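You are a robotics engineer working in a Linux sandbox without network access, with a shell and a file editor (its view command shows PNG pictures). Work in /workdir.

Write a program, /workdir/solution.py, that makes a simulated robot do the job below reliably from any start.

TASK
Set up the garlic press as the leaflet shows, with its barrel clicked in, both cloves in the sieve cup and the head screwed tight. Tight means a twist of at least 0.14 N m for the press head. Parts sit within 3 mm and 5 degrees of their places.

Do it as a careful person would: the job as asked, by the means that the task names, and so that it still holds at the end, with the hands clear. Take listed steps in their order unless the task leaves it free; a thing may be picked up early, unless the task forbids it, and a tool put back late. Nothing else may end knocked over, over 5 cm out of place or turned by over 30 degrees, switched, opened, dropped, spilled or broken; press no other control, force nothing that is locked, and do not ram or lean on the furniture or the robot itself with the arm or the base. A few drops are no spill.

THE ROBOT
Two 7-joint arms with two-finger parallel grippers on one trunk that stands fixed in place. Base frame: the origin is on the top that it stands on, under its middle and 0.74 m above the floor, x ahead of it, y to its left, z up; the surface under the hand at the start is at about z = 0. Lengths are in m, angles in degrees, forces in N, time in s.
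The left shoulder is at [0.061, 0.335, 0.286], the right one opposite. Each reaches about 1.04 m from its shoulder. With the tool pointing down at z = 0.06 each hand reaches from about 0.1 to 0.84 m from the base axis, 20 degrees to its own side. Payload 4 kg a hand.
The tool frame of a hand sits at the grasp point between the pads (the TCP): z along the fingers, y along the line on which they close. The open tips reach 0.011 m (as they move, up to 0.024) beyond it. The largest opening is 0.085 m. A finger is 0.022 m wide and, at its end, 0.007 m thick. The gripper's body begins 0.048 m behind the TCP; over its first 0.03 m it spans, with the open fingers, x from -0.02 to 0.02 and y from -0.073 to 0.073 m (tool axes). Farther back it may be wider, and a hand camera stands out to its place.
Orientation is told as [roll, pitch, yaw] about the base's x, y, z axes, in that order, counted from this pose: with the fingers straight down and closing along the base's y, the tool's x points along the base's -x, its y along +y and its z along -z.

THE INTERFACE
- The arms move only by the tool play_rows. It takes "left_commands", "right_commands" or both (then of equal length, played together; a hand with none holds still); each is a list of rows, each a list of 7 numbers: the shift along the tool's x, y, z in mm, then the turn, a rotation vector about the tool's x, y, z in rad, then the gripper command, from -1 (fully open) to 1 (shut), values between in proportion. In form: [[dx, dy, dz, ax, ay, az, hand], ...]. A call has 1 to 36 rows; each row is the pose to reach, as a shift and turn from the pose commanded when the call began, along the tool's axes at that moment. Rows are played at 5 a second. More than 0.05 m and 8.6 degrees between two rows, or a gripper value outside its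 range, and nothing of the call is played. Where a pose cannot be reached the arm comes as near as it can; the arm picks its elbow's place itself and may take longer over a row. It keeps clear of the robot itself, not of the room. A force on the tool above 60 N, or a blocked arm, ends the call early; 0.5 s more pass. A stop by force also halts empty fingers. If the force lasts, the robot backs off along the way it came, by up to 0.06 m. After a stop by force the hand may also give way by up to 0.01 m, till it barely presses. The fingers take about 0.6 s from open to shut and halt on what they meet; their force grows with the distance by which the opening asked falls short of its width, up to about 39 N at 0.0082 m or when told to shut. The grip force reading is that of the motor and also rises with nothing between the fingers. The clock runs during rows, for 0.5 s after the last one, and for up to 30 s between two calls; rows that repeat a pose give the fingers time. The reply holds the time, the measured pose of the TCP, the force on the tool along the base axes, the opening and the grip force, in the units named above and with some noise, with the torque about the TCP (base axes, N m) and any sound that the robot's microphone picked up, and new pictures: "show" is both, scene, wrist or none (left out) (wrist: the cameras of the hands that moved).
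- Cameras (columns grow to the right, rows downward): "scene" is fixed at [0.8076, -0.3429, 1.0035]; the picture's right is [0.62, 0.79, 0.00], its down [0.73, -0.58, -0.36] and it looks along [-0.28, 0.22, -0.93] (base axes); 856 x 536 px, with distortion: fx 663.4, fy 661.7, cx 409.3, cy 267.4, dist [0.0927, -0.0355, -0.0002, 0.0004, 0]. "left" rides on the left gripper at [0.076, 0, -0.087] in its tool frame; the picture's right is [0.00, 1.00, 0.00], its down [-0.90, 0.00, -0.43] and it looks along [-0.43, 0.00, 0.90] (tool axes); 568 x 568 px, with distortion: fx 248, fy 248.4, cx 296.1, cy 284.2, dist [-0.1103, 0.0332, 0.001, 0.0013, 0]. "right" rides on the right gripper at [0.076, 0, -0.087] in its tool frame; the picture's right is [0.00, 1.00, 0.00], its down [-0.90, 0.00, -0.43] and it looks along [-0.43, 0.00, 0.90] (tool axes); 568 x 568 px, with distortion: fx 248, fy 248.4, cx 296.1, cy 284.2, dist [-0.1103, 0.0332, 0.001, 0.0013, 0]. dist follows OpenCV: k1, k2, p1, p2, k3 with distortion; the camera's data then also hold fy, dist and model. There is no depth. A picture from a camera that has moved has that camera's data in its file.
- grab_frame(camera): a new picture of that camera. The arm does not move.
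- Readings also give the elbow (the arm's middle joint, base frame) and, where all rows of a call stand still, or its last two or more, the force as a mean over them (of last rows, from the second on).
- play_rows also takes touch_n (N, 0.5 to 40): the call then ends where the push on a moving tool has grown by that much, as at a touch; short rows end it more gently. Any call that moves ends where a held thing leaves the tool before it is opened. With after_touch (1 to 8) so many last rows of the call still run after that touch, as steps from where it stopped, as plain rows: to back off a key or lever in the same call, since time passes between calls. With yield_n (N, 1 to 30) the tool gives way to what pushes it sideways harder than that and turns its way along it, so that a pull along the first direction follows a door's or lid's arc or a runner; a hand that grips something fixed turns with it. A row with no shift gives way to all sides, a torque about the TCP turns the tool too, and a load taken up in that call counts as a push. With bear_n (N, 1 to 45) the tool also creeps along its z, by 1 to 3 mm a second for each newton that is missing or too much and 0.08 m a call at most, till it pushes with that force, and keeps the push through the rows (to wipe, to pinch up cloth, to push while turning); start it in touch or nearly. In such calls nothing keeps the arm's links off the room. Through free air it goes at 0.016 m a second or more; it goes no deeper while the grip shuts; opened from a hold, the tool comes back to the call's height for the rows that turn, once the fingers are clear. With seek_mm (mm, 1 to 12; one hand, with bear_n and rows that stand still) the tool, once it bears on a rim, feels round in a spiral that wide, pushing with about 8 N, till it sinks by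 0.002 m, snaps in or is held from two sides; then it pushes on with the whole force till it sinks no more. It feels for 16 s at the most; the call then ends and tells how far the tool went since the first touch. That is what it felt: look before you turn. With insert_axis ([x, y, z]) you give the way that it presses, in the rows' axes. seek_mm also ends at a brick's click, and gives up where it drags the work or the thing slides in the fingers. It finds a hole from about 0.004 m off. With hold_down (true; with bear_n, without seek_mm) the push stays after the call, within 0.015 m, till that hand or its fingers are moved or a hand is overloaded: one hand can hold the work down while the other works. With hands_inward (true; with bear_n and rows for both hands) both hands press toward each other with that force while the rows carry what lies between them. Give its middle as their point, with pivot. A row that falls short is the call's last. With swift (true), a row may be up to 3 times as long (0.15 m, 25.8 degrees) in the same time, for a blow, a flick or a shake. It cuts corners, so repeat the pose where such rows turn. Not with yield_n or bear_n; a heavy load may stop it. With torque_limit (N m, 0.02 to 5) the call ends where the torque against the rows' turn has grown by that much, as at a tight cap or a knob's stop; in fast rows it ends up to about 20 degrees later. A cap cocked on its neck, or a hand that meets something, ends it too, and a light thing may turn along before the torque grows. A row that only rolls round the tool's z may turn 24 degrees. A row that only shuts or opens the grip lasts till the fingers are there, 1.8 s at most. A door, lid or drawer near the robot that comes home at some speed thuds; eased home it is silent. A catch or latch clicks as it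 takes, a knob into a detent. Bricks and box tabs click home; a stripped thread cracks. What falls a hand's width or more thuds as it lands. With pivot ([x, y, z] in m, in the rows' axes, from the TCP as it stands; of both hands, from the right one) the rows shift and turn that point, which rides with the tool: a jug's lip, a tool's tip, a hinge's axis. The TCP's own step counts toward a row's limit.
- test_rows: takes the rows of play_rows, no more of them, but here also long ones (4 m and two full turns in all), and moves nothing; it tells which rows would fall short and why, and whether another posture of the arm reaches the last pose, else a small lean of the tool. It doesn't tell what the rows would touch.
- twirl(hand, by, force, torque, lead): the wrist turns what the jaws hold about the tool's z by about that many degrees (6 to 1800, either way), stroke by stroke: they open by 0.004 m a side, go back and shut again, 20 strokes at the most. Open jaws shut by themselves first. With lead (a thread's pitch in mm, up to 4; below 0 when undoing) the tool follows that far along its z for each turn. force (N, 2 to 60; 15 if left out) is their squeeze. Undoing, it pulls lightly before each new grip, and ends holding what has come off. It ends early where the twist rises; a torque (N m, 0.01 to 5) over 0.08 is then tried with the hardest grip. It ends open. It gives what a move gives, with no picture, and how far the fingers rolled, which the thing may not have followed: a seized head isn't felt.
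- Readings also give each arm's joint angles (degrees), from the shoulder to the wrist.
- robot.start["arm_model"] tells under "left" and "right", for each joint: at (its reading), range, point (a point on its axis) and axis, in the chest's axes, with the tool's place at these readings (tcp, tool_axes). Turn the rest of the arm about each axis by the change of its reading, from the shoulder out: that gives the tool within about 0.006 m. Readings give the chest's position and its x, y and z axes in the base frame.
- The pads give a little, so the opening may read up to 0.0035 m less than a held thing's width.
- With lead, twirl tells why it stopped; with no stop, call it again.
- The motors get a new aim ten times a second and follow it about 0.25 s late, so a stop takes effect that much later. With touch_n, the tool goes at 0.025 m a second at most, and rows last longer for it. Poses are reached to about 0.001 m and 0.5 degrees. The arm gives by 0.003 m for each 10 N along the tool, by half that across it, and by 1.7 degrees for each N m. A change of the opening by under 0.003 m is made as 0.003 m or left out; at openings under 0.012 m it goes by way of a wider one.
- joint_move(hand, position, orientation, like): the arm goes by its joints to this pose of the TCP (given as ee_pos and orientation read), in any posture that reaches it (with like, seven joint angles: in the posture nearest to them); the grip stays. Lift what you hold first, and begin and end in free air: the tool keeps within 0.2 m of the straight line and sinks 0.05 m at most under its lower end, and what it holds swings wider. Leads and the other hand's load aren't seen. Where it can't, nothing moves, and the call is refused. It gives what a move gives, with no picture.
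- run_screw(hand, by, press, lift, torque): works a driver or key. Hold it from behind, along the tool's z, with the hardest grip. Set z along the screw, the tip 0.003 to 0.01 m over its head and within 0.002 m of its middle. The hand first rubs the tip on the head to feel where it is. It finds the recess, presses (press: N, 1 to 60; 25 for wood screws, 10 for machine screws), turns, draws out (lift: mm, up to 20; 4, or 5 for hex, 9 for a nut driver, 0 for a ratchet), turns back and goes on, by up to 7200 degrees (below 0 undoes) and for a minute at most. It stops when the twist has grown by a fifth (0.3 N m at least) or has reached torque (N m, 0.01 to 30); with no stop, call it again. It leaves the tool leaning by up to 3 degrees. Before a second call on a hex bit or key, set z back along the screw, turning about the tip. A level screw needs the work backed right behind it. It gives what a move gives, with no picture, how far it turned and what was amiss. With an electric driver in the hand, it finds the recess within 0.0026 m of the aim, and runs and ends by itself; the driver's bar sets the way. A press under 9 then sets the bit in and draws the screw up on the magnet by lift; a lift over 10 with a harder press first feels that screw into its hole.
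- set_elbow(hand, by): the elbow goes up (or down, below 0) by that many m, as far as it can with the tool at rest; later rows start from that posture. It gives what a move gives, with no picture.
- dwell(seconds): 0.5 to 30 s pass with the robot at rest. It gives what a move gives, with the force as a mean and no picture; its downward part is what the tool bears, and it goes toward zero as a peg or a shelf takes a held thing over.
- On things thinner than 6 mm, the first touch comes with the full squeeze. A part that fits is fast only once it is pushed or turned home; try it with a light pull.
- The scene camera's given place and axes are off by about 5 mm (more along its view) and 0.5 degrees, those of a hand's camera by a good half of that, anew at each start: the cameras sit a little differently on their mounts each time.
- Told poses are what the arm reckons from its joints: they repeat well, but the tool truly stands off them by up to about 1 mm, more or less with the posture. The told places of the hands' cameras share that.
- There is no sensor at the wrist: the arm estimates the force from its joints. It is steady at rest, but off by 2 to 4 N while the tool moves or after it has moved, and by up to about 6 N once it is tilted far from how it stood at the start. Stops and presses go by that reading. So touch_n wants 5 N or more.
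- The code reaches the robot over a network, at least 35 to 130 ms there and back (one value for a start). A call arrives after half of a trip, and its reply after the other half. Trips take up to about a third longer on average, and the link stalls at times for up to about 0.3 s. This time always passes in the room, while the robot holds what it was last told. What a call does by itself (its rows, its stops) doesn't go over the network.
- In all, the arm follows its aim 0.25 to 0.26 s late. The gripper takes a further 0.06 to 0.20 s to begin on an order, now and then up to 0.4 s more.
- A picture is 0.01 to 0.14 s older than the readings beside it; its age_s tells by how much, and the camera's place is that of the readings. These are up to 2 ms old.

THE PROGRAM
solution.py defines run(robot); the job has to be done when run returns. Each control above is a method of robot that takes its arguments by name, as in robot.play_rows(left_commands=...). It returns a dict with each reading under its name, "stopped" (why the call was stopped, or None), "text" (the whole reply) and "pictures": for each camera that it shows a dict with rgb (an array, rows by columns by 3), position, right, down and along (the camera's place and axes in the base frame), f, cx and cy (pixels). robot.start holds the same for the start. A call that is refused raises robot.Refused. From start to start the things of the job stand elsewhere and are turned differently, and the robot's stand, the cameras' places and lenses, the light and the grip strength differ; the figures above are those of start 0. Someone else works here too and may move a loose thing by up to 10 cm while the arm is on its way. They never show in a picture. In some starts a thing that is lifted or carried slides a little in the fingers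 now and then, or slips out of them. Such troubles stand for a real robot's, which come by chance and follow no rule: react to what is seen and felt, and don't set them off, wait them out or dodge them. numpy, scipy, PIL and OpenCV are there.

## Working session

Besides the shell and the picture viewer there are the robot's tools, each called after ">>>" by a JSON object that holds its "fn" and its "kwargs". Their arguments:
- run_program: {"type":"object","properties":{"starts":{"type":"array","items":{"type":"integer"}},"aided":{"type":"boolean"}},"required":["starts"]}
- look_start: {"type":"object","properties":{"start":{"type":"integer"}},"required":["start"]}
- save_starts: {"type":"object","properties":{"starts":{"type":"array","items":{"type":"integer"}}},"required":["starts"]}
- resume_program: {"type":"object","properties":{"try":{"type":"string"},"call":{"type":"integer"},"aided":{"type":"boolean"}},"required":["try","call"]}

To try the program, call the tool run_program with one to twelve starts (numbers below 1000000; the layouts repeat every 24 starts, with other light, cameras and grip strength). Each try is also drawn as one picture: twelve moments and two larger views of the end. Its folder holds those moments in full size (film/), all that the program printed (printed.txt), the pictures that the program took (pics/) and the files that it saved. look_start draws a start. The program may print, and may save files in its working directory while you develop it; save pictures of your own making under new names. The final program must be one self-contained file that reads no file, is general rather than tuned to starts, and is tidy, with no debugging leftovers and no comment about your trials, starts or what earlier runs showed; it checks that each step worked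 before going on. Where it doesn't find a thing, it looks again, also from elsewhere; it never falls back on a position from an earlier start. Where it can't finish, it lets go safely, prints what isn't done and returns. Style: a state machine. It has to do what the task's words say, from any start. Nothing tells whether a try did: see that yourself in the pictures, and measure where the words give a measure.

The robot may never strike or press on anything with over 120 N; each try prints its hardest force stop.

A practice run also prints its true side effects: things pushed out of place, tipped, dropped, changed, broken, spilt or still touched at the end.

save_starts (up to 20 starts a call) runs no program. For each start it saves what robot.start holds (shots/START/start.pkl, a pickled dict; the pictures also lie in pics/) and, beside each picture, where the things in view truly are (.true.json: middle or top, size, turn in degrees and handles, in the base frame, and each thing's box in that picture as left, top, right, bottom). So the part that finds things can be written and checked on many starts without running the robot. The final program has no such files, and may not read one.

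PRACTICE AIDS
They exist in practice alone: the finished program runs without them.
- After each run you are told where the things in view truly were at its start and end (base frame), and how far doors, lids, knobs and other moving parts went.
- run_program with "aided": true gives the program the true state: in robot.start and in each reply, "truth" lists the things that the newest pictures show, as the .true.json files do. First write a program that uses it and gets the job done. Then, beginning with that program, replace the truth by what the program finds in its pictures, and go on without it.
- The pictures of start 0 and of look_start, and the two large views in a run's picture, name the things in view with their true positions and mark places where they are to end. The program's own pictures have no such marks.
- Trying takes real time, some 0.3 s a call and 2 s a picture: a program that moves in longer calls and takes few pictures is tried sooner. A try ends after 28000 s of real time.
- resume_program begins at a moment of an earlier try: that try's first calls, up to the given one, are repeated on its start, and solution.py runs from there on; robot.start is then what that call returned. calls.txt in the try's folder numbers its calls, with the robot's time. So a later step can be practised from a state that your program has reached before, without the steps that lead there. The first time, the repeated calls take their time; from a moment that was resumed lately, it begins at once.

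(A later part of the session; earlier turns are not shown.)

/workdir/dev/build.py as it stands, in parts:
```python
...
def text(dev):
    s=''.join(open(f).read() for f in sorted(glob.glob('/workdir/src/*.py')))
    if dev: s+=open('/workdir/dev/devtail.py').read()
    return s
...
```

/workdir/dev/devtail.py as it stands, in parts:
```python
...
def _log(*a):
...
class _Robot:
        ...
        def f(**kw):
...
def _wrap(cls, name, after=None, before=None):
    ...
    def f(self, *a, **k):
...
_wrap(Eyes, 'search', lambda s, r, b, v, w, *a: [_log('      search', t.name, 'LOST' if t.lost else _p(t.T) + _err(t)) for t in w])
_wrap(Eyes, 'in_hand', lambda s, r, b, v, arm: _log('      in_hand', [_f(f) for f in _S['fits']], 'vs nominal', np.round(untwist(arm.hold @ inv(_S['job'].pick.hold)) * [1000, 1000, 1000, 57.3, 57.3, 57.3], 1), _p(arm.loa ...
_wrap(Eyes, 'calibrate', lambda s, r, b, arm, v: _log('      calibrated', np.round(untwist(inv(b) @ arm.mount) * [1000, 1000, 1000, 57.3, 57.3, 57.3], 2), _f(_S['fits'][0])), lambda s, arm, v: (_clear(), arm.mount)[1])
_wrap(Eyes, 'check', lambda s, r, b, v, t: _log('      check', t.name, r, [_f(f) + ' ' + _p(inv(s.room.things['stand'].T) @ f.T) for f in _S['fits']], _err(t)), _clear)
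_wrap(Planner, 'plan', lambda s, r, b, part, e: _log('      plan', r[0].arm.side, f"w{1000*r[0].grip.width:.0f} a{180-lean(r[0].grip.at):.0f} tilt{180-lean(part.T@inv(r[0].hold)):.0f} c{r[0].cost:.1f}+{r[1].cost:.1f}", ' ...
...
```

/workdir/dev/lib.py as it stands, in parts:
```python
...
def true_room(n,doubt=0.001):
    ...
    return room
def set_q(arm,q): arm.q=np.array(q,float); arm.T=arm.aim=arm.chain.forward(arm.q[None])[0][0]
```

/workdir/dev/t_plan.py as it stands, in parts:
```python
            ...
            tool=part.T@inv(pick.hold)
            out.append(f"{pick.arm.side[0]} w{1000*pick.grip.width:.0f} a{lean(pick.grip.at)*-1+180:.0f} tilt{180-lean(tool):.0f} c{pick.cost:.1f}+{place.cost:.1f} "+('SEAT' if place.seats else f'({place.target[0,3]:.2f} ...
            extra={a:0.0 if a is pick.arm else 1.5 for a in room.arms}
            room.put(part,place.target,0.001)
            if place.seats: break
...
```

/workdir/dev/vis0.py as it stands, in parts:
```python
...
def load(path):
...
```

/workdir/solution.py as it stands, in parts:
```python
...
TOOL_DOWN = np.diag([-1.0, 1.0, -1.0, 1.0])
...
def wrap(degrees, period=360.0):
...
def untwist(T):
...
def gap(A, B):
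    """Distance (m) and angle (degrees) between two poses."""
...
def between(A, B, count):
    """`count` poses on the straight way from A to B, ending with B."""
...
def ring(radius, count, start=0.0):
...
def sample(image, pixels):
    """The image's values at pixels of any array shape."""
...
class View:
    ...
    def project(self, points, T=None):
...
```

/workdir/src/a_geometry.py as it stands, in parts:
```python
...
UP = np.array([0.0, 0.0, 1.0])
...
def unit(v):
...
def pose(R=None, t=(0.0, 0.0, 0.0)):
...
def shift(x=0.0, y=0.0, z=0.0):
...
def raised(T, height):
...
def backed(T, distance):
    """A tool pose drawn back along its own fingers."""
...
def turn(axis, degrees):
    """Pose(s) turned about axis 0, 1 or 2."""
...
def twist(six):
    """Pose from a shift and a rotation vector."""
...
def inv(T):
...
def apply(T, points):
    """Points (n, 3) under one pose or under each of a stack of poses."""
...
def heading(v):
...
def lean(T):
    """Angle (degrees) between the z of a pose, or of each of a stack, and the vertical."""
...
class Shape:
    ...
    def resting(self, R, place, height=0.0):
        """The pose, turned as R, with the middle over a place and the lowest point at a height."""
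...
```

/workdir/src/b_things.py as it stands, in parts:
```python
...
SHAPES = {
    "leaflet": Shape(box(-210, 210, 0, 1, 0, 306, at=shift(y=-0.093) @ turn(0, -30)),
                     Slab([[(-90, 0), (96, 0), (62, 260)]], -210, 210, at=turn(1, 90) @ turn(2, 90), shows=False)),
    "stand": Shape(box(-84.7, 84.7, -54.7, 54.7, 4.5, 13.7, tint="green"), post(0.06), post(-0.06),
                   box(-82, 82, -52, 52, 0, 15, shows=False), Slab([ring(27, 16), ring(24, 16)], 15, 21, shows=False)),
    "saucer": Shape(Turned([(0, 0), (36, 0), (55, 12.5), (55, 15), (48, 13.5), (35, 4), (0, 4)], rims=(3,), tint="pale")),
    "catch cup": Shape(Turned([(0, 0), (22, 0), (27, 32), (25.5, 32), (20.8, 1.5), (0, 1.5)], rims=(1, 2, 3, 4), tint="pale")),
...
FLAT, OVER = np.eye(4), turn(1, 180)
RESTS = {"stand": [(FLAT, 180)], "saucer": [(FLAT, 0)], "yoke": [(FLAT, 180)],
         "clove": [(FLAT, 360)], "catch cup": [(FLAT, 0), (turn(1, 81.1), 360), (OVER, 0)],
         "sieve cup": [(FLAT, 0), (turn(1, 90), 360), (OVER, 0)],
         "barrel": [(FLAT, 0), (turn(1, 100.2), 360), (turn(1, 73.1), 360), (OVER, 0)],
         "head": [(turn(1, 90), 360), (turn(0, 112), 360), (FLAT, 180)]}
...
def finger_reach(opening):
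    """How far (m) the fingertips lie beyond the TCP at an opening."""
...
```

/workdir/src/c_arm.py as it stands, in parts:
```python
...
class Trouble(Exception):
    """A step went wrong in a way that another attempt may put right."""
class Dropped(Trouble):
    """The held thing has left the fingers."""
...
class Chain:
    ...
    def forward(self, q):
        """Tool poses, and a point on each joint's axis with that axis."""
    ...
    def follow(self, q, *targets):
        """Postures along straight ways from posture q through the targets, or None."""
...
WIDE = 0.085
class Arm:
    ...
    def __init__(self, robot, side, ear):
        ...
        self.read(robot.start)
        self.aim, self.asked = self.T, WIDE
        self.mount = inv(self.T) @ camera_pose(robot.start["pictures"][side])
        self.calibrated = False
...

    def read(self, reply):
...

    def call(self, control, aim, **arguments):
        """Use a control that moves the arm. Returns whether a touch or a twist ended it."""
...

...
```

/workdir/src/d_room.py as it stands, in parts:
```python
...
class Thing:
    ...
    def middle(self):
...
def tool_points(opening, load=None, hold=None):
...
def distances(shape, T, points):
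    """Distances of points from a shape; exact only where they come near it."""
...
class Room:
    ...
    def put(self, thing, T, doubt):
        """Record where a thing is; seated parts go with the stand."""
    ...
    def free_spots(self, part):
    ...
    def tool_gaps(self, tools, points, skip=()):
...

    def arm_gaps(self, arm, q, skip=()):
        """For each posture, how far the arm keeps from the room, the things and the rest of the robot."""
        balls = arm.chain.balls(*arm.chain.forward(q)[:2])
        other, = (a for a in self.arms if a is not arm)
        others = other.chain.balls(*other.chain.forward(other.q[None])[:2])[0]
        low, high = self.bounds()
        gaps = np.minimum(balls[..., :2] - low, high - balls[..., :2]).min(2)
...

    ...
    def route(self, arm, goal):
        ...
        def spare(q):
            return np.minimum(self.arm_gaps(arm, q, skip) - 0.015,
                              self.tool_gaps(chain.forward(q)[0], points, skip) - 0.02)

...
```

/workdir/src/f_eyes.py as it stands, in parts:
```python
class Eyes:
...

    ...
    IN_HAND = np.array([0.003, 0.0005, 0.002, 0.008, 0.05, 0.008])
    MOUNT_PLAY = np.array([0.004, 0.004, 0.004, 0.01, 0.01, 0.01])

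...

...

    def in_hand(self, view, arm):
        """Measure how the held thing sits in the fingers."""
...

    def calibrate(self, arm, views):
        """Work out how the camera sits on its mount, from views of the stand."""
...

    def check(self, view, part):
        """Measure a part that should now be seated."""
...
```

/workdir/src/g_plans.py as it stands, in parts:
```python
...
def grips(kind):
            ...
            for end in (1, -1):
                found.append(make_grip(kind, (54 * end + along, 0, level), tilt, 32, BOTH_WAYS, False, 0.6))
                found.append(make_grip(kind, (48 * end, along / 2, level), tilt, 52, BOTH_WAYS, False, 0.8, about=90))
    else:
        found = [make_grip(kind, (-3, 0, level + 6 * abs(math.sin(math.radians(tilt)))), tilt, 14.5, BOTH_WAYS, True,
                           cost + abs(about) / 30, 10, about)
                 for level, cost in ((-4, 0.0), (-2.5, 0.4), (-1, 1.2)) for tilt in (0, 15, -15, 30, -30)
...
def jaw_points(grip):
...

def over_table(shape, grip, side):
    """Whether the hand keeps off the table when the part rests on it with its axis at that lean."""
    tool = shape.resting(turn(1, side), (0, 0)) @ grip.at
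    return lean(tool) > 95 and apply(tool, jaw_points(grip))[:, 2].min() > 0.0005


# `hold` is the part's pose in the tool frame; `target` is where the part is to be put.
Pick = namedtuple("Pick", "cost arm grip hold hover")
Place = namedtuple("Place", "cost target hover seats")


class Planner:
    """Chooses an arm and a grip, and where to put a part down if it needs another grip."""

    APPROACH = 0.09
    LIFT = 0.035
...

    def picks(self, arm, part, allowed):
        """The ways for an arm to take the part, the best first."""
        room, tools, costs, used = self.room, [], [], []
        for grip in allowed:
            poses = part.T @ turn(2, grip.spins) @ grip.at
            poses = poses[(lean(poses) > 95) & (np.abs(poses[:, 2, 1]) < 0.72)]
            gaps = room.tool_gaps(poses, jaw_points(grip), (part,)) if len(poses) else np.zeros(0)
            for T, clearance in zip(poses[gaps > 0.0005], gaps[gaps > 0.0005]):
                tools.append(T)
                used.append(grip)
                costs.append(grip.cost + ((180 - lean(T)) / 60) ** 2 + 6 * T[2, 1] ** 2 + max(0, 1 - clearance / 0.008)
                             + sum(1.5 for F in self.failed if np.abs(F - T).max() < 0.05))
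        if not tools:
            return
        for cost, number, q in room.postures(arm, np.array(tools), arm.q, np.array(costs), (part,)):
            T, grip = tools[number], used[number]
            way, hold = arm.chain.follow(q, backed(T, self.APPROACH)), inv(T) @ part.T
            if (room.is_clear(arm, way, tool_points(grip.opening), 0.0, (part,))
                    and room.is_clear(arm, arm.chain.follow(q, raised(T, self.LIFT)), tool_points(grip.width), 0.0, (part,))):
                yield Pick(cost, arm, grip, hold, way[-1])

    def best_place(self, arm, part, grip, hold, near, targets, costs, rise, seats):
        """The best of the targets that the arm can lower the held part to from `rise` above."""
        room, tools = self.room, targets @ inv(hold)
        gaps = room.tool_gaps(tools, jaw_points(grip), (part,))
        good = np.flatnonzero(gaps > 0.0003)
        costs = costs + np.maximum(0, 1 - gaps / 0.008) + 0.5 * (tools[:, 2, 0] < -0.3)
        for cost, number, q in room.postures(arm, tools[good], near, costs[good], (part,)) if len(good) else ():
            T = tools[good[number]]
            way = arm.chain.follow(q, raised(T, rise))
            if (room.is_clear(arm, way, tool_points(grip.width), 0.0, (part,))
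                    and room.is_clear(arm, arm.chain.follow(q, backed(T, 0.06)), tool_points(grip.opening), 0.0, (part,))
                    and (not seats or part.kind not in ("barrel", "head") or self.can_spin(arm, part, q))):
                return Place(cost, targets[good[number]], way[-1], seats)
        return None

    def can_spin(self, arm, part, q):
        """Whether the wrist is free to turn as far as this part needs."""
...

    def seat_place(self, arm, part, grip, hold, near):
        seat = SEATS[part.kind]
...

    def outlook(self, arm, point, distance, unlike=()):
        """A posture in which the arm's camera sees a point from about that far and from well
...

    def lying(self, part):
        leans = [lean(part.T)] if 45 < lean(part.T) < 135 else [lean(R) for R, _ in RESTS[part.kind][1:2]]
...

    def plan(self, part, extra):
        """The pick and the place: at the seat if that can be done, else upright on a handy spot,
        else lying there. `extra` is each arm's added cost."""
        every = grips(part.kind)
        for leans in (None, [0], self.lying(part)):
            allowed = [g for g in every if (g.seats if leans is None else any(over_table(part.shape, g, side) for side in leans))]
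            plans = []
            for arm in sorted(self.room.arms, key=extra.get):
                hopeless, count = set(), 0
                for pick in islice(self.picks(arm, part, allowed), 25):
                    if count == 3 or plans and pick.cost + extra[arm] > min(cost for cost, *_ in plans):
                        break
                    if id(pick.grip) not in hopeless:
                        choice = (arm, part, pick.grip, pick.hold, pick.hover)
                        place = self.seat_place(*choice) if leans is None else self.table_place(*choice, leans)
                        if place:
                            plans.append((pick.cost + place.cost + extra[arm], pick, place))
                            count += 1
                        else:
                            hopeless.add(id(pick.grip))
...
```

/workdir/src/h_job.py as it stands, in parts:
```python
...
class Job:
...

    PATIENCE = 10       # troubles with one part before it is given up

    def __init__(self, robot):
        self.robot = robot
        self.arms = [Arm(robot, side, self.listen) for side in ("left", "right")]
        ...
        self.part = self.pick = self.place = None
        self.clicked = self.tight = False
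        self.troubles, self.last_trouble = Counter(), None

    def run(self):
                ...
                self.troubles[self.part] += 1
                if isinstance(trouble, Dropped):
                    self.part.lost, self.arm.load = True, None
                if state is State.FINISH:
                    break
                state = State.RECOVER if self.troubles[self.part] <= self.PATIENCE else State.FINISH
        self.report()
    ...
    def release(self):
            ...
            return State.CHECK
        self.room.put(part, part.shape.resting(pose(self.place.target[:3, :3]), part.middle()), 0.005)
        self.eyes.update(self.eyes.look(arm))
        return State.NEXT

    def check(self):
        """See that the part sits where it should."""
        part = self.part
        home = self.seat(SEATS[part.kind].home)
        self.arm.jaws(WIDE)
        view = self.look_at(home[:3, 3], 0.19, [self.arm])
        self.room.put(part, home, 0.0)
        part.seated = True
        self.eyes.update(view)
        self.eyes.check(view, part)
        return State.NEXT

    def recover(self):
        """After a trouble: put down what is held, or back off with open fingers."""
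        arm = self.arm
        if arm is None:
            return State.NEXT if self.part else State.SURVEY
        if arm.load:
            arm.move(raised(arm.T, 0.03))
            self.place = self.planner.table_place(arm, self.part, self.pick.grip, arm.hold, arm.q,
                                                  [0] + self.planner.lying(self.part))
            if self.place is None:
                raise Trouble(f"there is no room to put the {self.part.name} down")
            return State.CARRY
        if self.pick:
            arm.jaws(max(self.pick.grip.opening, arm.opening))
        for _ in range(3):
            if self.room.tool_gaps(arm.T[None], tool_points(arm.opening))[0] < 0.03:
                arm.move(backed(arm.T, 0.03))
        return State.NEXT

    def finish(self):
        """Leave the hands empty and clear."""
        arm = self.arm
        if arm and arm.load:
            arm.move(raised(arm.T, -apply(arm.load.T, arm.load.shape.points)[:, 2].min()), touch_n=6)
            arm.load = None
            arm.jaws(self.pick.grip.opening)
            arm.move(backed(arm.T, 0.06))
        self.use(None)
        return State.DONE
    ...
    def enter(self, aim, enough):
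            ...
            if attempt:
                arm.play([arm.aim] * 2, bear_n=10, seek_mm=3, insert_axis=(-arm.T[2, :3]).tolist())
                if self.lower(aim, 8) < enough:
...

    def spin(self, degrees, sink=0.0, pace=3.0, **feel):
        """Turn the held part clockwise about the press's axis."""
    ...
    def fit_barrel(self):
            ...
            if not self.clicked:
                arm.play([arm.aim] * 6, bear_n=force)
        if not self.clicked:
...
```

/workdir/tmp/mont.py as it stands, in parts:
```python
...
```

```bash
cd /workdir; python - <<'E'
import re
p='src/g_plans.py'; s=open(p).read()
a=s.index('def over_table'); b=s.index('# `hold` is')
s=s[:a]+'''def over_table(shape, grip, side):
    """Whether the hand keeps off the table when the part rests on it with its axis at that lean."""
    tool = shape.resting(turn(1, side), (0, 0)) @ grip.at
    return lean(tool) > 95 and apply(tool, jaw_points(grip))[:, 2].min() > 0.0005


def settled(shape, T):
    """How a part ends up that is let go on the table at a pose: from a small lean it tips upright."""
    R = pose(T[:3, :3])
    if lean(R) < 45:
        R = twist(np.r_[0, 0, 0, math.radians(lean(R)) * unit(np.cross(R[:3, 2], UP))]) @ R
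    return shape.resting(R, apply(T, shape.middle[None])[0])


'''+s[b:]
a=s.index('    def picks('); b=s.index('    def can_spin')
s=s[:a]+'''    def picks(self, arm, part, allowed):
        """For each grip the best way for an arm to take the part with it, the best first."""
        room, tools, costs, used, served = self.room, [], [], [], set()
        for grip in allowed:
            poses = part.T @ turn(2, grip.spins) @ grip.at
            poses = poses[(lean(poses) > 95) & (np.abs(poses[:, 2, 1]) < 0.72)]
            gaps = room.tool_gaps(poses, jaw_points(grip), (part,)) if len(poses) else np.zeros(0)
            for T, clearance in zip(poses[gaps > 0.0005], gaps[gaps > 0.0005]):
                tools.append(T)
                used.append(grip)
                costs.append(grip.cost + ((180 - lean(T)) / 60) ** 2 + 6 * T[2, 1] ** 2 + max(0, 1 - clearance / 0.008)
                             + sum(1.5 for F in self.failed if np.abs(F - T).max() < 0.05))
        for cost, number, q in room.postures(arm, np.array(tools), arm.q, np.array(costs), (part,)) if tools else ():
            T, grip = tools[number], used[number]
            if id(grip) in served:
                continue
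            way = arm.chain.follow(q, backed(T, self.APPROACH))
            if (room.is_clear(arm, way, tool_points(grip.opening), 0.0, (part,))
                    and room.is_clear(arm, arm.chain.follow(q, raised(T, self.LIFT)), tool_points(grip.width), 0.0, (part,))):
                served.add(id(grip))
                yield Pick(cost, arm, grip, inv(T) @ part.T, way[-1])

    def places(self, part, pick, targets, costs, rise, seats):
        """Those of the targets that the arm can lower the held part to from `rise` above, the best first."""
        room, arm, grip, tools = self.room, pick.arm, pick.grip, targets @ inv(pick.hold)
        gaps = room.tool_gaps(tools, jaw_points(grip), (part,))
        good = np.flatnonzero(gaps > 0.0003)
        costs = costs + np.maximum(0, 1 - gaps / 0.008) + 0.5 * (tools[:, 2, 0] < -0.3)
        for cost, number, q in room.postures(arm, tools[good], pick.hover, costs[good], (part,)) if len(good) else ():
            T = tools[good[number]]
            way = arm.chain.follow(q, raised(T, rise))
            if (room.is_clear(arm, way, tool_points(grip.width), 0.0, (part,))
                    and room.is_clear(arm, arm.chain.follow(q, backed(T, 0.06)), tool_points(grip.opening), 0.0, (part,))
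                    and (not seats or part.kind not in ("barrel", "head") or self.can_spin(arm, part, q))):
                yield Place(cost, targets[good[number]], way[-1], seats)

'''+s[b:]
a=s.index('    def seat_place'); b=s.index('    def outlook')
s=s[:a]+'''    def at_seat(self, part, pick):
        seat = SEATS[part.kind]
        targets = self.room.things["stand"].T @ shift(z=seat.release) @ turn(2, seat.spins)
        rise = max(seat.entry, 0.09) + 0.025 - seat.release
        return next(self.places(part, pick, targets, np.zeros(len(targets)), rise, True), None)

    def on_table(self, part, pick, attitudes, then=None):
        """A free spot to put the part down at in one of the attitudes, given with their costs,
        and where it can be taken again with one of the grips `then`."""
        spots = self.room.free_spots(part)
        for R, extra in attitudes if spots else ():
            poses = np.array([part.shape.resting(turn(2, yaw) @ R, spot) for spot, _ in spots for yaw in ANY_SPIN])
            costs = np.repeat([cost + extra for _, cost in spots], len(ANY_SPIN))
            for place in islice(self.places(part, pick, poses, costs, self.LIFT, False), 0, 40, 4):
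                if then is None or self.can_take(part, settled(part.shape, place.target), then):
                    return place
        return None

    def can_take(self, part, T, allowed):
        """Whether an arm could take the part with one of these grips if it were at T."""
        now, part.T = part.T, T
        possible = any(next(self.picks(arm, part, allowed), None) for arm in self.room.arms)
        part.T = now
        return possible

    def leaning(self, part, pick, sides):
        """The attitudes, with their costs, in which the held part leans that far about the closing line."""
        closing = turn(2, 90 - heading(inv(pick.hold)[:3, 1]))
        return [(turn(1, side) @ closing, abs(side) / 10) for side in sides if over_table(part.shape, pick.grip, side)]

    def upright(self, part, pick):
        return self.on_table(part, pick, self.leaning(part, pick, upright_leans(part.kind)), seating_grips(part.kind))

    def lying(self, part, pick):
        side = lean(RESTS[part.kind][1][0])
        attitudes = [(pose(part.T[:3, :3]), 0.0)] if 45 < lean(part.T) < 135 else self.leaning(part, pick, (side, -side))
        return self.on_table(part, pick, attitudes, standing_grips(part.kind))

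'''+s[b:]
a=s.index('    def lying(self, part):')
s=s[:a]+'''    def plan(self, part, extra):
        """The pick and the place: at the seat if that can be done, else upright on a handy spot,
        else lying there. `extra` is each arm's added cost."""
        steps = [(self.at_seat, seating_grips(part.kind)), (self.upright, standing_grips(part.kind))]
        if lean(part.T) > 45:
            steps.append((self.lying, grips(part.kind)))
        for place_for, allowed in steps:
            best = (np.inf, None, None)
            for arm in sorted(self.room.arms, key=extra.get):
                for pick in islice(self.picks(arm, part, allowed), 8):
                    if pick.cost + extra[arm] + 0.5 > best[0]:
                        break
                    place = place_for(part, pick)
                    if place and pick.cost + place.cost + extra[arm] < best[0]:
                        best = pick.cost + place.cost + extra[arm], pick, place
            if best[1]:
                return best[1:]
        raise Trouble(f"no way to take the {part.name}")
'''
s=s.replace('''def settled(shape, T):''','''def upright_leans(kind):
    """The leans at which a part may be let go and then stands upright."""
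    return (0, -15, 15, -30, 30) if kind == "head" else (0,)


def seating_grips(kind):
    return [grip for grip in grips(kind) if grip.seats]


@lru_cache(None)
def standing_grips(kind):
    """The grips with which a part can be stood on the table."""
    return [grip for grip in grips(kind) if any(over_table(SHAPES[kind], grip, side) for side in upright_leans(kind))]


def settled(shape, T):''')
s=s.replace("tilt, 32, BOTH_WAYS, False, 0.6))","tilt, 32, BOTH_WAYS, abs(tilt) <= 15, 1.5))").replace("tilt, 52, BOTH_WAYS, False, 0.8, about=90","tilt, 52, BOTH_WAYS, False, 1.7, about=90")
open(p,'w').write(s)
p='src/d_room.py'; s=open(p).read()
s=s.replace('''    def arm_gaps(self, arm, q, skip=()):
        """For each posture, how far the arm keeps from the room, the things and the rest of the robot."""
        balls = arm.chain.balls(*arm.chain.forward(q)[:2])
        other, = (a for a in self.arms if a is not arm)
        others = other.chain.balls(*other.chain.forward(other.q[None])[:2])[0]
''','''    def arm_gaps(self, arm, q, skip=(), other_parked=True):
        """For each posture, how far the arm keeps from the room, the things and the rest of the robot."""
        balls = arm.chain.balls(*arm.chain.forward(q)[:2])
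        other, = (a for a in self.arms if a is not arm)
        others = other.chain.balls(*other.chain.forward((self.PARKED if other_parked else other.q)[None])[:2])[0]
''')
s=s.replace("self.arm_gaps(arm, q, skip) - 0.015,","self.arm_gaps(arm, q, skip, other_parked=False) - 0.015,")
open(p,'w').write(s)
p='dev/t_plan.py'; s=open(p).read()
s=s.replace("room.put(part,place.target,0.001)","room.put(part,place.target if place.seats else settled(part.shape,place.target),0.001)")
s=s.replace("""tilt{180-lean(tool):.0f} c""","""z{1000*(pick.grip.at@[0,0,finger_reach(pick.grip.width),1])[2]:.1f} tilt{180-lean(tool):.0f} c""")
open(p,'w').write(s)
E
(python dev/t_plan.py $(seq 0 11) > tmp/plan_a.txt 2>&1 &  python dev/t_plan.py $(seq 12 23) > tmp/plan_b.txt 2>&1; wait); cat tmp/plan_a.txt tmp/plan_b.txt | grep -E "head|yoke|clove|>|FAIL|Error" | cut -c1-220
```

```text
yoke 32 64 9 2.2
clove 45 72 45 4.7
head 23 482 1 6.2
0 yoke         r w72 a0 z-3.5 tilt0 c1.6+0.9 SEAT 0.8s
0 first clove  r w14 a15 z0.6 tilt15 c4.3+1.0 SEAT 0.6s
0 second clove r w14 a15 z-0.9 tilt15 c3.2+1.1 SEAT 0.5s
0 head         r w25 a75 z27.1 tilt33 c4.3+3.8 (0.63,-0.18) lean15 1.5s -> r w54 a0 z4.8 tilt0 c1.0+1.3 SEAT 0.1s
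1 yoke         r w72 a0 z-3.5 tilt0 c1.6+0.8 SEAT 0.2s
1 first clove  r w14 a0 z-1.0 tilt0 c3.2+0.7 SEAT 0.4s
1 second clove r w14 a0 z-2.5 tilt0 c2.3+0.8 SEAT 0.4s
1 head         r w25 a60 z26.0 tilt30 c2.1+1.9 (0.62,-0.26) lean0 1.6s -> r w54 a0 z4.8 tilt0 c1.0+1.0 SEAT 0.1s
2 yoke         r w72 a15 z-0.7 tilt15 c2.2+0.8 SEAT 0.2s
2 first clove  l w14 a30 z2.0 tilt30 c6.3+1.4 SEAT 0.2s
2 second clove r w14 a15 z-0.9 tilt15 c3.0+1.4 SEAT 0.8s
2 head         r w54 a135 z9.2 tilt45 c4.5+1.8 (0.27,-0.24) lean90 1.2s -> l w25 a75 z27.1 tilt21 c3.2+3.5 (0.34,-0.19) lean15 2.1s -> l w54 a0 z4.8 tilt0 c1.3+1.2 SEAT 0.1s
3 yoke         r w72 a0 z-3.5 tilt0 c1.6+0.5 SEAT 0.3s
3 first clove  r w14 a15 z-0.9 tilt15 c4.8+1.4 SEAT 0.9s
3 second clove r w14 a0 z-4.0 tilt0 c1.9+1.0 SEAT 0.7s
3 head         r w25 a90 z27.5 tilt30 c4.2+5.6 (0.65,-0.34) lean15 0.4s -> r w54 a0 z4.8 tilt0 c1.1+0.8 SEAT 0.1s
4 yoke         r w72 a15 z-0.7 tilt15 c2.5+0.6 SEAT 0.3s
4 barrel       r w47 a45 z35.3 tilt45 c2.1+1.4 (0.18,-0.20) lean0 0.7s -> l w47 a0 z27.5 tilt0 c1.0+0.8 SEAT 0.1s
4 first clove  r w14 a15 z-0.9 tilt15 c3.5+1.6 SEAT 0.7s
4 second clove r w14 a0 z-2.5 tilt0 c2.4+1.3 SEAT 0.5s
4 head         r w25 a45 z24.3 tilt47 c2.5+2.7 (0.22,-0.20) lean0 0.5s -> l w54 a0 z4.8 tilt0 c1.6+1.5 SEAT 0.1s
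5 yoke         r w72 a15 z-0.7 tilt15 c2.6+0.8 SEAT 0.2s
5 first clove  r w14 a15 z0.6 tilt15 c4.4+1.1 SEAT 0.4s
5 second clove r w14 a0 z-2.5 tilt0 c2.9+1.2 SEAT 0.3s
5 head         r w25 a90 z27.5 tilt15 c4.4+5.0 (0.15,-0.17) lean15 0.4s -> l w54 a0 z4.8 tilt0 c1.6+1.0 SEAT 0.1s
6 yoke         r w72 a45 z4.3 tilt45 c3.7+5.2 (0.20,0.02) lean0 2.1s -> r w72 a0 z-3.5 tilt0 c2.1+0.4 SEAT 0.1s
6 first clove  r w14 a15 z0.6 tilt15 c4.6+1.0 SEAT 0.4s
6 second clove l w14 a0 z-2.5 tilt0 c2.2+0.8 SEAT 0.8s
6 head         l w25 a60 z26.0 tilt30 c2.8+2.2 (0.64,-0.24) lean0 1.8s -> r w54 a0 z4.8 tilt0 c1.0+1.0 SEAT 0.1s
7 yoke         r w72 a0 z-3.5 tilt0 c1.8+0.8 SEAT 0.2s
7 first clove  r w14 a15 z-0.9 tilt15 c3.5+1.4 SEAT 0.5s
7 second clove r w14 a0 z-4.0 tilt0 c2.1+1.3 SEAT 0.4s
7 head         r w25 a75 z27.1 tilt15 c2.6+3.7 (0.25,-0.16) lean15 1.9s -> l w54 a0 z4.8 tilt0 c1.5+1.1 SEAT 0.1s
8 yoke         r w72 a0 z-3.5 tilt0 c1.8+0.7 SEAT 0.2s
8 first clove  r w14 a0 z-1.0 tilt0 c4.0+0.7 SEAT 0.3s
8 second clove r w14 a0 z-2.5 tilt0 c2.4+0.9 SEAT 0.3s
8 head         r w25 a75 z27.1 tilt15 c2.1+3.3 (0.66,-0.33) lean15 0.9s -> r w54 a0 z4.8 tilt0 c1.3+1.0 SEAT 0.1s
9 yoke         r w72 a0 z-3.5 tilt0 c1.8+0.6 SEAT 0.2s
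9 first clove  r w14 a15 z0.6 tilt15 c4.4+1.0 SEAT 0.4s
9 second clove r w14 a0 z-2.5 tilt0 c3.0+1.1 SEAT 0.4s
9 head         r w25 a60 z26.0 tilt30 c1.9+2.5 (0.24,-0.12) lean0 0.9s -> r w54 a0 z4.8 tilt0 c3.0+1.5 SEAT 0.1s
10 yoke         l w32 a0 z-3.5 tilt0 c3.2+0.9 SEAT 0.3s
10 first clove  r w14 a15 z-0.9 tilt15 c3.9+1.8 SEAT 0.5s
10 second clove r w14 a0 z-2.5 tilt0 c2.2+1.3 SEAT 0.4s
10 head         r w25 a60 z26.0 tilt30 c3.5+4.1 (0.19,-0.20) lean15 1.4s -> l w54 a0 z4.8 tilt0 c1.9+1.7 SEAT 0.1s
11 yoke         r w52 a30 z2.0 tilt30 c4.4+4.7 (0.46,-0.04) lean0 1.0s -> r w72 a0 z-3.5 tilt0 c1.8+0.3 SEAT 0.2s
11 first clove  r w14 a0 z-1.0 tilt0 c4.0+0.8 SEAT 0.4s
11 second clove r w14 a0 z-4.0 tilt0 c2.1+1.1 SEAT 0.4s
11 head         r w25 a60 z26.0 tilt30 c2.6+2.1 (0.56,-0.02) lean0 1.3s -> r w54 a0 z4.8 tilt0 c1.1+1.2 SEAT 0.1s
yoke 32 64 9 2.1
clove 45 72 45 4.4
head 23 482 1 5.9
12 yoke         l w72 a0 z-3.5 tilt0 c1.7+0.5 SEAT 0.8s
12 first clove  l w14 a15 z0.6 tilt15 c4.3+0.9 SEAT 0.7s
12 second clove l w14 a15 z0.6 tilt15 c3.8+0.9 SEAT 0.6s
12 head         r w54 a135 z9.2 tilt47 c6.1+2.2 (0.15,-0.16) lean90 2.0s -> l w25 a75 z27.1 tilt15 c2.7+3.6 (0.21,-0.10) lean15 1.9s -> l w54 a0 z4.8 tilt0 c1.6+1.4 SEAT 0.1s
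13 yoke         r w72 a15 z-0.7 tilt15 c2.1+0.5 SEAT 0.1s
13 first clove  r w14 a15 z0.6 tilt15 c4.3+1.0 SEAT 0.5s
13 second clove r w14 a0 z-4.0 tilt0 c2.4+1.1 SEAT 0.4s
13 head         r w25 a90 z27.5 tilt45 c6.8+5.0 (0.57,-0.04) lean15 0.7s -> r w54 a0 z4.8 tilt0 c1.2+1.0 SEAT 0.1s
14 yoke         r w72 a0 z-3.5 tilt0 c1.7+0.7 SEAT 0.1s
14 first clove  r w14 a15 z-0.9 tilt15 c4.5+1.6 SEAT 0.5s
14 second clove r w14 a0 z-4.0 tilt0 c2.1+1.6 SEAT 0.6s
14 head         r w25 a60 z26.0 tilt30 c2.5+6.0 (0.54,-0.28) lean0 1.0s -> r w54 a0 z4.8 tilt0 c1.2+1.2 SEAT 0.1s
15 yoke         l w72 a15 z-0.7 tilt15 c2.4+1.0 SEAT 0.2s
15 first clove  r w14 a0 z-1.0 tilt0 c3.6+0.6 SEAT 0.3s
15 second clove r w14 a0 z-2.5 tilt0 c2.3+0.8 SEAT 0.4s
15 head         r w25 a75 z27.1 tilt21 c2.5+3.6 (0.63,-0.24) lean15 1.3s -> r w54 a0 z4.8 tilt0 c1.1+1.0 SEAT 0.1s
16 yoke         r w72 a0 z-3.5 tilt0 c1.7+0.5 SEAT 0.3s
16 first clove  l w14 a15 z0.6 tilt15 c4.3+0.8 SEAT 0.4s
16 second clove l w14 a0 z-2.5 tilt0 c2.7+0.8 SEAT 0.7s
16 head         r w25 a45 z24.3 tilt45 c2.6+2.1 (0.64,-0.26) lean0 1.1s -> r w54 a0 z4.8 tilt0 c1.0+0.9 SEAT 0.1s
17 yoke         r w72 a0 z-3.5 tilt0 c1.5+0.6 SEAT 0.3s
17 first clove  r w14 a15 z0.6 tilt15 c5.0+1.1 SEAT 0.5s
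17 second clove r w14 a0 z-2.5 tilt0 c2.2+0.9 SEAT 0.5s
17 head         r w25 a75 z27.1 tilt21 c2.6+3.6 (0.61,-0.20) lean15 1.9s -> r w54 a0 z4.8 tilt0 c1.1+1.0 SEAT 0.1s
18 yoke         r w72 a0 z-3.5 tilt0 c1.7+0.5 SEAT 0.1s
18 first clove  r w14 a15 z0.6 tilt15 c4.0+1.1 SEAT 0.3s
18 second clove r w14 a0 z-2.5 tilt0 c2.9+1.0 SEAT 0.4s
18 head         r w25 a75 z27.1 tilt21 c2.6+3.6 (0.65,-0.34) lean15 1.1s -> r w54 a0 z4.8 tilt0 c1.0+0.9 SEAT 0.1s
19 yoke         r w72 a45 z4.3 tilt45 c3.3+4.5 (0.54,-0.02) lean0 1.2s -> r w72 a0 z-3.5 tilt0 c1.5+0.2 SEAT 0.2s
19 first clove  r w14 a0 z-1.0 tilt0 c3.1+0.8 SEAT 0.3s
19 second clove r w14 a0 z-2.5 tilt0 c2.2+1.0 SEAT 0.4s
19 head         r w25 a90 z27.5 tilt15 c2.8+4.8 (0.57,-0.05) lean15 0.9s -> r w54 a0 z4.8 tilt0 c1.1+0.7 SEAT 0.2s
20 yoke         r w52 a30 z2.0 tilt30 c4.3+4.2 (0.26,-0.02) lean0 2.7s -> r w72 a0 z-3.5 tilt0 c1.9+0.8 SEAT 0.3s
20 first clove  r w14 a0 z-1.0 tilt0 c3.3+0.8 SEAT 0.3s
20 second clove r w14 a0 z-2.5 tilt0 c2.1+0.9 SEAT 0.3s
20 head         r w25 a45 z24.3 tilt45 c2.8+2.3 (0.46,-0.02) lean0 0.5s -> r w54 a0 z4.8 tilt0 c1.3+0.9 SEAT 0.1s
21 yoke         r w72 a0 z-3.5 tilt0 c1.5+0.2 SEAT 0.2s
21 first clove  r w14 a15 z0.6 tilt15 c4.1+1.2 SEAT 0.4s
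21 second clove r w14 a0 z-4.0 tilt0 c2.6+1.3 SEAT 0.4s
21 head         r w25 a75 z27.1 tilt47 c6.9+3.8 (0.61,-0.16) lean15 1.0s -> r w54 a0 z4.8 tilt0 c1.2+1.2 SEAT 0.1s
22 yoke         r w72 a0 z-3.5 tilt0 c2.4+0.8 SEAT 0.2s
22 first clove  l w14 a15 z0.6 tilt15 c4.4+1.2 SEAT 0.5s
22 second clove l w14 a15 z0.6 tilt15 c3.7+1.1 SEAT 0.4s
22 head         l w25 a60 z26.0 tilt30 c2.2+2.6 (0.20,-0.14) lean0 0.9s -> l w54 a0 z4.8 tilt0 c1.6+1.4 SEAT 0.1s
23 yoke         r w72 a0 z-3.5 tilt0 c1.7+0.9 SEAT 0.2s
23 first clove  r w14 a0 z-1.0 tilt0 c3.5+0.7 SEAT 0.3s
23 second clove r w14 a0 z-2.5 tilt0 c2.4+0.9 SEAT 0.3s
23 head         r w25 a45 z24.3 tilt45 c2.9+2.0 (0.62,-0.24) lean0 0.5s -> r w54 a0 z4.8 tilt0 c1.0+0.9 SEAT 0.1s
```

```bash
cd /workdir; cat > /tmp/a.py <<'E'
import sys; sys.path.insert(0,'/workdir/dev')
from lib import *
for n in (0,1,2,5,12):
    room=true_room(n); sa=room.things['saucer']
    for nm,ot in (('first clove','second clove'),('second clove','first clove')):
        c=room.things[nm]; o=room.things[ot]
        rel=inv(c.T)@sa.T
        print(n,nm,'saucer centre in clove frame',np.round(1000*rel[:3,3]),'other',np.round(1000*(inv(c.T)@o.T)[:3,3]),round(heading((inv(c.T)@o.T)[:3,0])))
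        for g in grips('clove')[:1]+grips('clove')[15:16]:
            P=apply(c.T@turn(2,g.spins)@g.at,jaw_points(g))
            print('    ',g.spins,'saucer',np.round(1000*distances(sa.shape,sa.T,P).min(1),1),'other',np.round(1000*distances(o.shape,o.T,P).min(1),1))
E
python /tmp/a.py
```

```text
0 first clove saucer centre in clove frame [  2. -20. -11.] other [  5. -37.   0.] 16
     [  0 180] saucer [-0.9 -0.5] other [9.1 9.3]
     [  0 180] saucer [0.2 0.7] other [9.5 9.7]
0 second clove saucer centre in clove frame [  2.  17. -11.] other [ 6. 37.  0.] -16
     [  0 180] saucer [0.3 1.6] other [9.4 9.1]
     [  0 180] saucer [1.6 2.7] other [9.7 9.5]
1 first clove saucer centre in clove frame [  2. -20. -11.] other [  5. -38.   0.] 16
     [  0 180] saucer [-1.1 -0.7] other [10.1 10.2]
     [  0 180] saucer [0.  0.4] other [10.5 10.4]
1 second clove saucer centre in clove frame [  2.  18. -11.] other [ 6. 38.  0.] -16
     [  0 180] saucer [0.  1.1] other [10.4  9.9]
     [  0 180] saucer [1.2 2.2] other [10.6 10.3]
2 first clove saucer centre in clove frame [  1. -21. -11.] other [  4. -38.   0.] 16
     [  0 180] saucer [-1.3 -1.2] other [10.1 10.3]
     [  0 180] saucer [-0.2  0. ] other [10.5 10.5]
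2 second clove saucer centre in clove frame [  2.  17. -11.] other [ 7. 37.  0.] -16
     [  0 180] saucer [0.3 1.6] other [10.   9.7]
     [  0 180] saucer [1.6 2.7] other [10.2 10.1]
5 first clove saucer centre in clove frame [  2. -21. -11.] other [  5. -38.   0.] 16
     [  0 180] saucer [-1.2 -0.8] other [10.4 10.5]
     [  0 180] saucer [-0.1  0.4] other [10.8 10.7]
5 second clove saucer centre in clove frame [  2.  18. -11.] other [ 6. 38.  0.] -16
     [  0 180] saucer [-0.1  1.2] other [10.5 10.3]
     [  0 180] saucer [1.1 2.3] other [10.8 10.5]
12 first clove saucer centre in clove frame [  2. -20. -11.] other [  5. -37.   0.] 16
     [  0 180] saucer [-0.7 -0.2] other [9.6 9.7]
     [  0 180] saucer [0.3 1. ] other [10.  10.1]
12 second clove saucer centre in clove frame [  2.  18. -11.] other [ 6. 37.  0.] -16
     [  0 180] saucer [-0.1  1.1] other [9.7 9.5]
     [  0 180] saucer [1.1 2.2] other [10.1  9.9]
```

```bash
cd /workdir; cat dev/ex7.py | cut -c1-260; ls runs; python dev/mont.py tmp/m.png 3 1 0 $(ls runs/009_start15/pics/16[3-9]_*right.png runs/009_start15/pics/17[0-9]_*right.png 2>/dev/null | head -6) 
```

```text
def near(y,ref,per=180): return ref+(y-ref+per/2)%per-per/2
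def run(robot):
    A=X(robot,'right'); A.see('stand',cam='scene'); S=A.c('barrel')
    def pick(name,yaw,z,w,open_=0.085):
      for k in range(3):
        A.mv(g=G(open_)); A.see(cam='scene'); c=A.c(name); A.travel([*c[:2],0.13],D(yaw)); A.see(); c=A.c(name)
        A.mv([*c[:2],z]); A.mv(g=G(w),tag='grip'); r=A.up(0.03,n=3); A.see(name)
        if not r['stopped']: return
    def align(name,z,yaw):
        A.travel([*S[:2],z],D(yaw)); A.see(name)
        d=S-A.c(name); d[2]=0; A.mv(A.p+d); A.see(name)
    pick('sieve',180,0.054,0.035,0.06); align('sieve',0.18,180)
    A.up(-0.05,touch_n=8,step=0.005,tag='down'); A.see('sieve'); A.up(0.002); A.mv(g=G(0.06),tag='open'); A.see('sieve'); A.up(0.06); A.see('sieve','barrel')
    for k in range(2):
        A.see(cam='scene'); cl=[t for t in A.cl if t['centre'][2]<0.05][0]; c=np.array(cl['centre']); yaw=near(cl['yaw']+90,270)
        A.mv(g=G(0.026)); A.travel([*c[:2],0.1],D(yaw)); A.see('clove'); A.mv([*c[:2],0.031],tag='at',touch_n=8); A.see()
        for w in ((0.0133,) if k==0 else (0.004,)): A.mv(g=G(w),tag='grip%g'%w)
        A.see('clove'); A.up(0.05); A.see('clove')
        A.travel([*S[:2],0.16],D(270)); A.see('clove'); A.mv([*S[:2],0.125],touch_n=8,tag='in'); A.see('clove'); A.mv(g=G(0.021),tag='open'); A.see('clove'); A.up(0.05); A.see('clove')
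    A.mv(g=-1); A.see('head',cam='scene'); c=A.c('head'); y=141; h=np.array([np.cos(np.radians(y)),np.sin(np.radians(y)),0])
    cap=c-h*(0.035-0.007); al=np.radians(55); zt=-(h*np.cos(al)+np.array([0,0,np.sin(al)])); yt=np.cross([0,0,1],h); xt=np.cross(yt,zt)
    if xt[2]<0: xt,yt=-xt,-yt
    R=np.array([xt,yt,zt]).T; p=cap-zt*0.008
    A.travel(p-zt*0.08,R); A.see('head'); A.mv(p,touch_n=8,tag='at'); A.see('head'); A.mv(g=1,tag='grip'); A.see('head'); A.up(0.08); A.see('head')

    # stand it upright
    Rh=np.array([[0,0,1.],np.cross(h,[0,0,1.]),h]).T; Ho=cap-h*0.007+[0,0,0.08]
    Rg=Rh.T@A.R; pg=Rh.T@(A.p-Ho)
    Rn=Rot.from_euler('z',200,degrees=True).as_matrix(); spot=np.array([0.60,-0.2,0.0])
    A.travel(spot+Rn@pg+[0,0,0.04],Rn@Rg); A.see('head'); A.up(-0.05,touch_n=8,step=0.005,tag='down'); A.see('head'); A.mv(g=-1,tag='open'); A.mv(A.p-A.R[:,2]*0.08); A.see('head')
    c=A.c('head'); A.travel([*c[:2],0.13],D(200)); A.see('head')
003_start0
004_start0
005_start1
006_start14
006_start23
006_start9
007_start15
008_start15
009_start15
010_start15
011_start15
012_start15
013_start15
014_start15
015_start15
016_start15
```

```bash
cd /workdir; python - <<'E'
p='src/b_things.py'; s=open(p).read()
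s=s.replace("(48, 13.5), (35, 4)","(50, 13.5), (37.5, 4)")
open(p,'w').write(s)
p='src/g_plans.py'; s=open(p).read()
s=s.replace("cost + abs(about) / 30, 10, about)","cost + abs(about) / 30, 9, about)")
open(p,'w').write(s)
p='src/c_arm.py'; s=open(p).read()
s=s.replace("        self.aim, self.asked = self.T, WIDE\n","        self.asked = WIDE\n")
a=s.index('    def call(self'); 
s=s[:a]+'''    def call(self, control, **arguments):
        """Use a control that moves the arm. Returns whether a touch or a twist ended it."""
        try:
            reply = getattr(self.robot, control)(**arguments)
        except self.robot.Refused as refusal:
            raise Trouble(f"a move of the {self.side} arm was refused: {refusal}") from None
        self.read(reply)
        self.ear(reply["text"])
        stop = reply["stopped"] or ""
        if self.load:
            self.load.T = self.T @ self.hold
            if "left the tool" in stop:
                raise Dropped(f"the {self.load.name} slipped out of the fingers")
        if "out of reach" in reply["text"] or stop and "asked" not in stop:
            raise Trouble(f"the {self.side} arm stopped short: {stop or 'out of reach'}")
        return bool(stop)

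    def play(self, way, **feel):
        """Go through poses, one a row. Returns whether a touch or a twist ended the move."""
        for first in range(0, len(way), 36):
            begin = way[first - 1] if first else self.T
            rows = [[*map(float, untwist(inv(begin) @ T) * [1000, 1000, 1000, 1, 1, 1]), 1 - 2 * self.asked / WIDE]
                    for T in way[first:first + 36]]
            if self.call("play_rows", **{self.side + "_commands": rows}, **feel):
                return True
        return False

    def stay(self, rows, **feel):
        self.play([self.T] * rows, **feel)

    def move(self, target, pace=0.02, **feel):
        """Go straight to a pose by at most `pace` a row."""
        distance, angle = gap(self.T, target)
        return self.play([*between(self.T, target, max(1, math.ceil(max(distance / pace, angle / 6)))), target], **feel)

    def settle(self, target):
        """Go to a pose in free air, as closely as can be."""
        for _ in range(3):
            distance, angle = gap(self.T, target)
            if distance > 0.0003 or angle > 0.3:
                self.move(target)

    def jaws(self, opening):
        self.asked = float(np.clip(opening, 0.0, WIDE))
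        self.stay(3)

    def swing(self, q):
        """Go by the joints to a posture."""
        target = self.chain.forward(q[None])[0][0]
        angles = Rotation.from_matrix((target @ TOOL_DOWN)[:3, :3]).as_euler("xyz", degrees=True)
        self.call("joint_move", hand=self.side, position=target[:3, 3].tolist(), orientation=angles.tolist(), like=q.tolist())
        if gap(self.T, target)[0] > 0.01:
            raise Trouble(f"the {self.side} arm did not arrive")
'''
open(p,'w').write(s)
p='dev/lib.py'; s=open(p).read()
s=s.replace("arm.T=arm.aim=","arm.T=")
open(p,'w').write(s)

p='src/f_eyes.py'; s=open(p).read()
a=s.index('    def in_hand('); b=s.index('    def calibrate')
s=s[:a]+'''    def in_hand(self, view, arm, twisted=False):
        """Measure how the held thing sits in the fingers: it may have slid and tipped between
        them or, if it is being `twisted`, lag behind them."""
        thing = arm.load
        if twisted:
            guesses, spread = turn(2, [0, -8, -16, -24]), self.TWISTED
        else:
            guesses, spread = [FLAT, shift(z=0.005), turn(1, 8), turn(1, -8)], self.IN_HAND
        tries = [fit([view], [(thing.shape, FLAT)], arm.T @ guess @ arm.hold, spread, arm.T, self.in_front(thing))[0]
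                 for guess in guesses]
        found = max(tries, key=lambda f: f.merit * (1.05 if f is tries[0] else 1))
        if found.match < 0.45:
            raise Trouble(f"the {thing.name} isn't seen in the fingers")
        arm.hold = inv(arm.T) @ found.T
        thing.T = found.T

'''+s[b:]
s=s.replace('''    MOUNT_PLAY''','''    TWISTED = np.array([0.001, 0.0005, 0.001, 0.008, 0.008, 0.2])
    SEATED = np.array([0.002, 0.002, 0.002, 0.02, 0.02, 0.03])
    MOUNT_PLAY''',1)
a=s.index('    def check(')
s=s[:a]+'''    def garlic(self, view):
        """The share of the sieve cup's mouth through which garlic is seen."""
        mouth = np.c_[np.vstack([ring(r / 1000, 4 * r) for r in range(1, 18, 2)]), np.full(324, 0.044)]
        return sample(view.tints["garlic"], view.project(apply(self.room.things["sieve cup"].T, mouth))).mean()

    def measure(self, view, part):
        """The pose of a part that should be seated, or None if it isn't seen there."""
        found = fit([view], [(part.shape, FLAT)], part.T, self.SEATED, screens=self.in_front(part), reach=6)[0]
        return found.T if found.match > 0.5 else None
'''
open(p,'w').write(s)

p='src/h_job.py'; s=open(p).read()
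s=s.replace('''                if isinstance(trouble, Dropped):
                    self.part.lost, self.arm.load = True, None
''','''                if isinstance(trouble, Dropped):
                    self.arm.load = None
                    self.room.put(self.part, self.part.shape.resting(pose(self.part.T[:3, :3]), self.part.middle()), 0.01)
                    self.part.lost = True
''')
s=s.replace("PATIENCE = 10       # troubles with one part before it is given up","PATIENCE = 14       # troubles and changes of grip with one part before it is given up")
s=s.replace('''        self.clicked = self.tight = False
''','''        self.clicked = self.tight = False
        self.garlic = 0.0       # how much of it was last seen in the sieve cup
''')
s=s.replace('''        self.room.put(part, part.shape.resting(pose(self.place.target[:3, :3]), part.middle()), 0.005)
        self.eyes.update(self.eyes.look(arm))
        return State.NEXT
''','''        self.troubles[part] += 1
        self.room.put(part, settled(part.shape, part.T), 0.008)
        self.eyes.update(self.eyes.look(arm))
        return State.NEXT
''')
a=s.index('    def check(self'); b=s.index('    def finish(')
s=s[:a]+'''    def check(self):
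        """See that the part sits where it should."""
        part = self.part
        home = self.seat(SEATS[part.kind].home)
        self.room.put(part, home, 0.0)
        part.seated = True
        self.arm.jaws(WIDE)
        view = self.look_at(home[:3, 3], 0.19, [self.arm])
        self.eyes.update(view)
        if part.kind == "clove":
            before, self.garlic = self.garlic, self.eyes.garlic(view)
            part.seated = self.garlic > before + 0.04
            part.lost = not part.seated
        else:
            home, found = part.T, self.eyes.measure(view, part)
            part.lost = found is None
            part.seated = not part.lost and gap(home, found)[0] < 0.003 and lean(inv(home) @ found) < 4
            if not part.lost:
                part.T = shift(*(found - home)[:2, 3]) @ home if part.seated else found
        if not part.seated:
            raise Trouble(f"the {part.name} doesn't sit where it should")
        return State.NEXT

    def recover(self):
        """After a trouble: put down what is held, or back off with empty fingers."""
        arm = self.arm
        if arm is None:
            return State.NEXT if self.part else State.SURVEY
        if arm.load:
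            arm.move(raised(arm.T, 0.03))
            pick = self.pick._replace(hold=arm.hold, hover=arm.q)
            self.place = self.planner.upright(self.part, pick) or self.planner.lying(self.part, pick)
            if self.place is None:
                raise Trouble(f"there is no room to put the {self.part.name} down")
            return State.CARRY
        if arm.opening > arm.asked + 0.003:
            arm.jaws(arm.opening + 0.012)
        for _ in range(3):
            if self.room.tool_gaps(arm.T[None], tool_points(arm.opening))[0] < 0.04:
                arm.move(backed(arm.T, 0.03))
        arm.jaws(WIDE)
        return State.NEXT

'''+s[b:]
s=s.replace("arm.play([arm.aim] * 2, bear_n=10","arm.stay(2, bear_n=10").replace("arm.play([arm.aim] * 6, bear_n=force)","arm.stay(6, bear_n=force)")
a=s.index('    def spin('); b=s.index('def run(robot)')
s=s[:a]+'''    def spin(self, degrees, **feel):
        """Turn the hand clockwise about the part's axis. Returns whether a twist ended it."""
        axis = shift(*self.part.T[:3, 3]) @ pose(self.stand.T[:3, :3])
        way = [axis @ turn(2, -angle) @ inv(axis) @ self.arm.T
               for angle in np.linspace(0, degrees, 1 + math.ceil(abs(degrees) / 8))[1:]]
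        return self.arm.play(way + way[-1:], **feel)

    def fit_barrel(self):
        """Turn the barrel on the yoke till its hexagon drops in, then press till it clicks."""
        arm, shoulder = self.arm, 0.070
        self.enter(shoulder - 0.007, shoulder + 0.004)
        step, start = -3 * np.sign(arm.q[6]), self.height()
        for _ in range(30):
            if self.height() < shoulder - 0.005:
                break
            if self.height() < start - 0.0008:
                start = self.lower(shoulder - 0.007, 6)
            else:
                self.spin(step)
        else:
            raise Trouble("the barrel's hexagon doesn't drop in")
        self.lower(SEATS["barrel"].home, 15)
        self.press_home()

    def press_home(self):
        """Press down on the barrel till it is heard to click."""
        for force in (32, 45):
            if not self.clicked:
                self.arm.stay(6, bear_n=force)
        if not self.clicked:
            raise Trouble("the barrel doesn't click in")

    def fit_head(self):
        """Set the head on the barrel's neck and screw it down. Toward the thread's end it goes by
        short strokes, till its handle is seen to stay behind the fingers as they slip round it."""
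        arm, seat = self.arm, SEATS["head"]
        self.enter(seat.release - 0.002, seat.release + 0.003)
        turned, handle = 0.0, heading(arm.hold[:3, 0])
        while turned < 2 * self.THREAD:
            if arm.q[6] > 140:
                self.regrip()
            stroke, before = np.clip(self.THREAD - 60 - turned, 18, 162 - arm.q[6]), arm.T
            self.spin(stroke, bear_n=8, torque_limit=0.6)
            turned += (heading(before[:3, 0]) - heading(arm.T[:3, 0]) + 10) % 360 - 10
            self.eyes.in_hand(self.eyes.look(arm), arm, twisted=True)
            if abs(wrap(heading(arm.hold[:3, 0]) - handle, 180)) > 7:
                break
        self.tight = self.THREAD - 90 < turned < 2 * self.THREAD and self.height() < seat.home + 0.0025
        self.press_home()

    def regrip(self):
        """Let go of the head, turn the wrist back over its handle by half a turn and take it again."""
        arm = self.arm
        arm.load, height = None, arm.T[2, 3]
        arm.jaws(WIDE)
        arm.move(raised(arm.T, 0.018))
        self.spin(-180)
        arm.move(raised(arm.T, height - arm.T[2, 3]), touch_n=9)
        arm.jaws(0.0)
        arm.load, arm.hold = self.part, inv(arm.T) @ self.part.T


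'''+s[b:]
s=s.replace('''given up

''','''given up
    THREAD = 720        # degrees from where the head's thread takes to where it is home

''',1)
open(p,'w').write(s)
p='dev/devtail.py'; s=open(p).read()
s=s.replace("lambda s, r, b, v, arm: _log('      in_hand'","lambda s, r, b, v, arm, **k: _log('      in_hand'")
s=s.replace("""_wrap(Eyes, 'check', lambda s, r, b, v, t: _log('      check', t.name, r, [""","""_wrap(Eyes, 'garlic', lambda s, r, b, v: _log('      garlic', round(float(r), 3)))
_wrap(Eyes, 'measure', lambda s, r, b, v, t: _log('      measure', t.name, [""")
open(p,'w').write(s)
E
python dev/build.py; python -c "import ast;ast.parse(open('/workdir/solution.py').read())"
```

```text
(no output)
```

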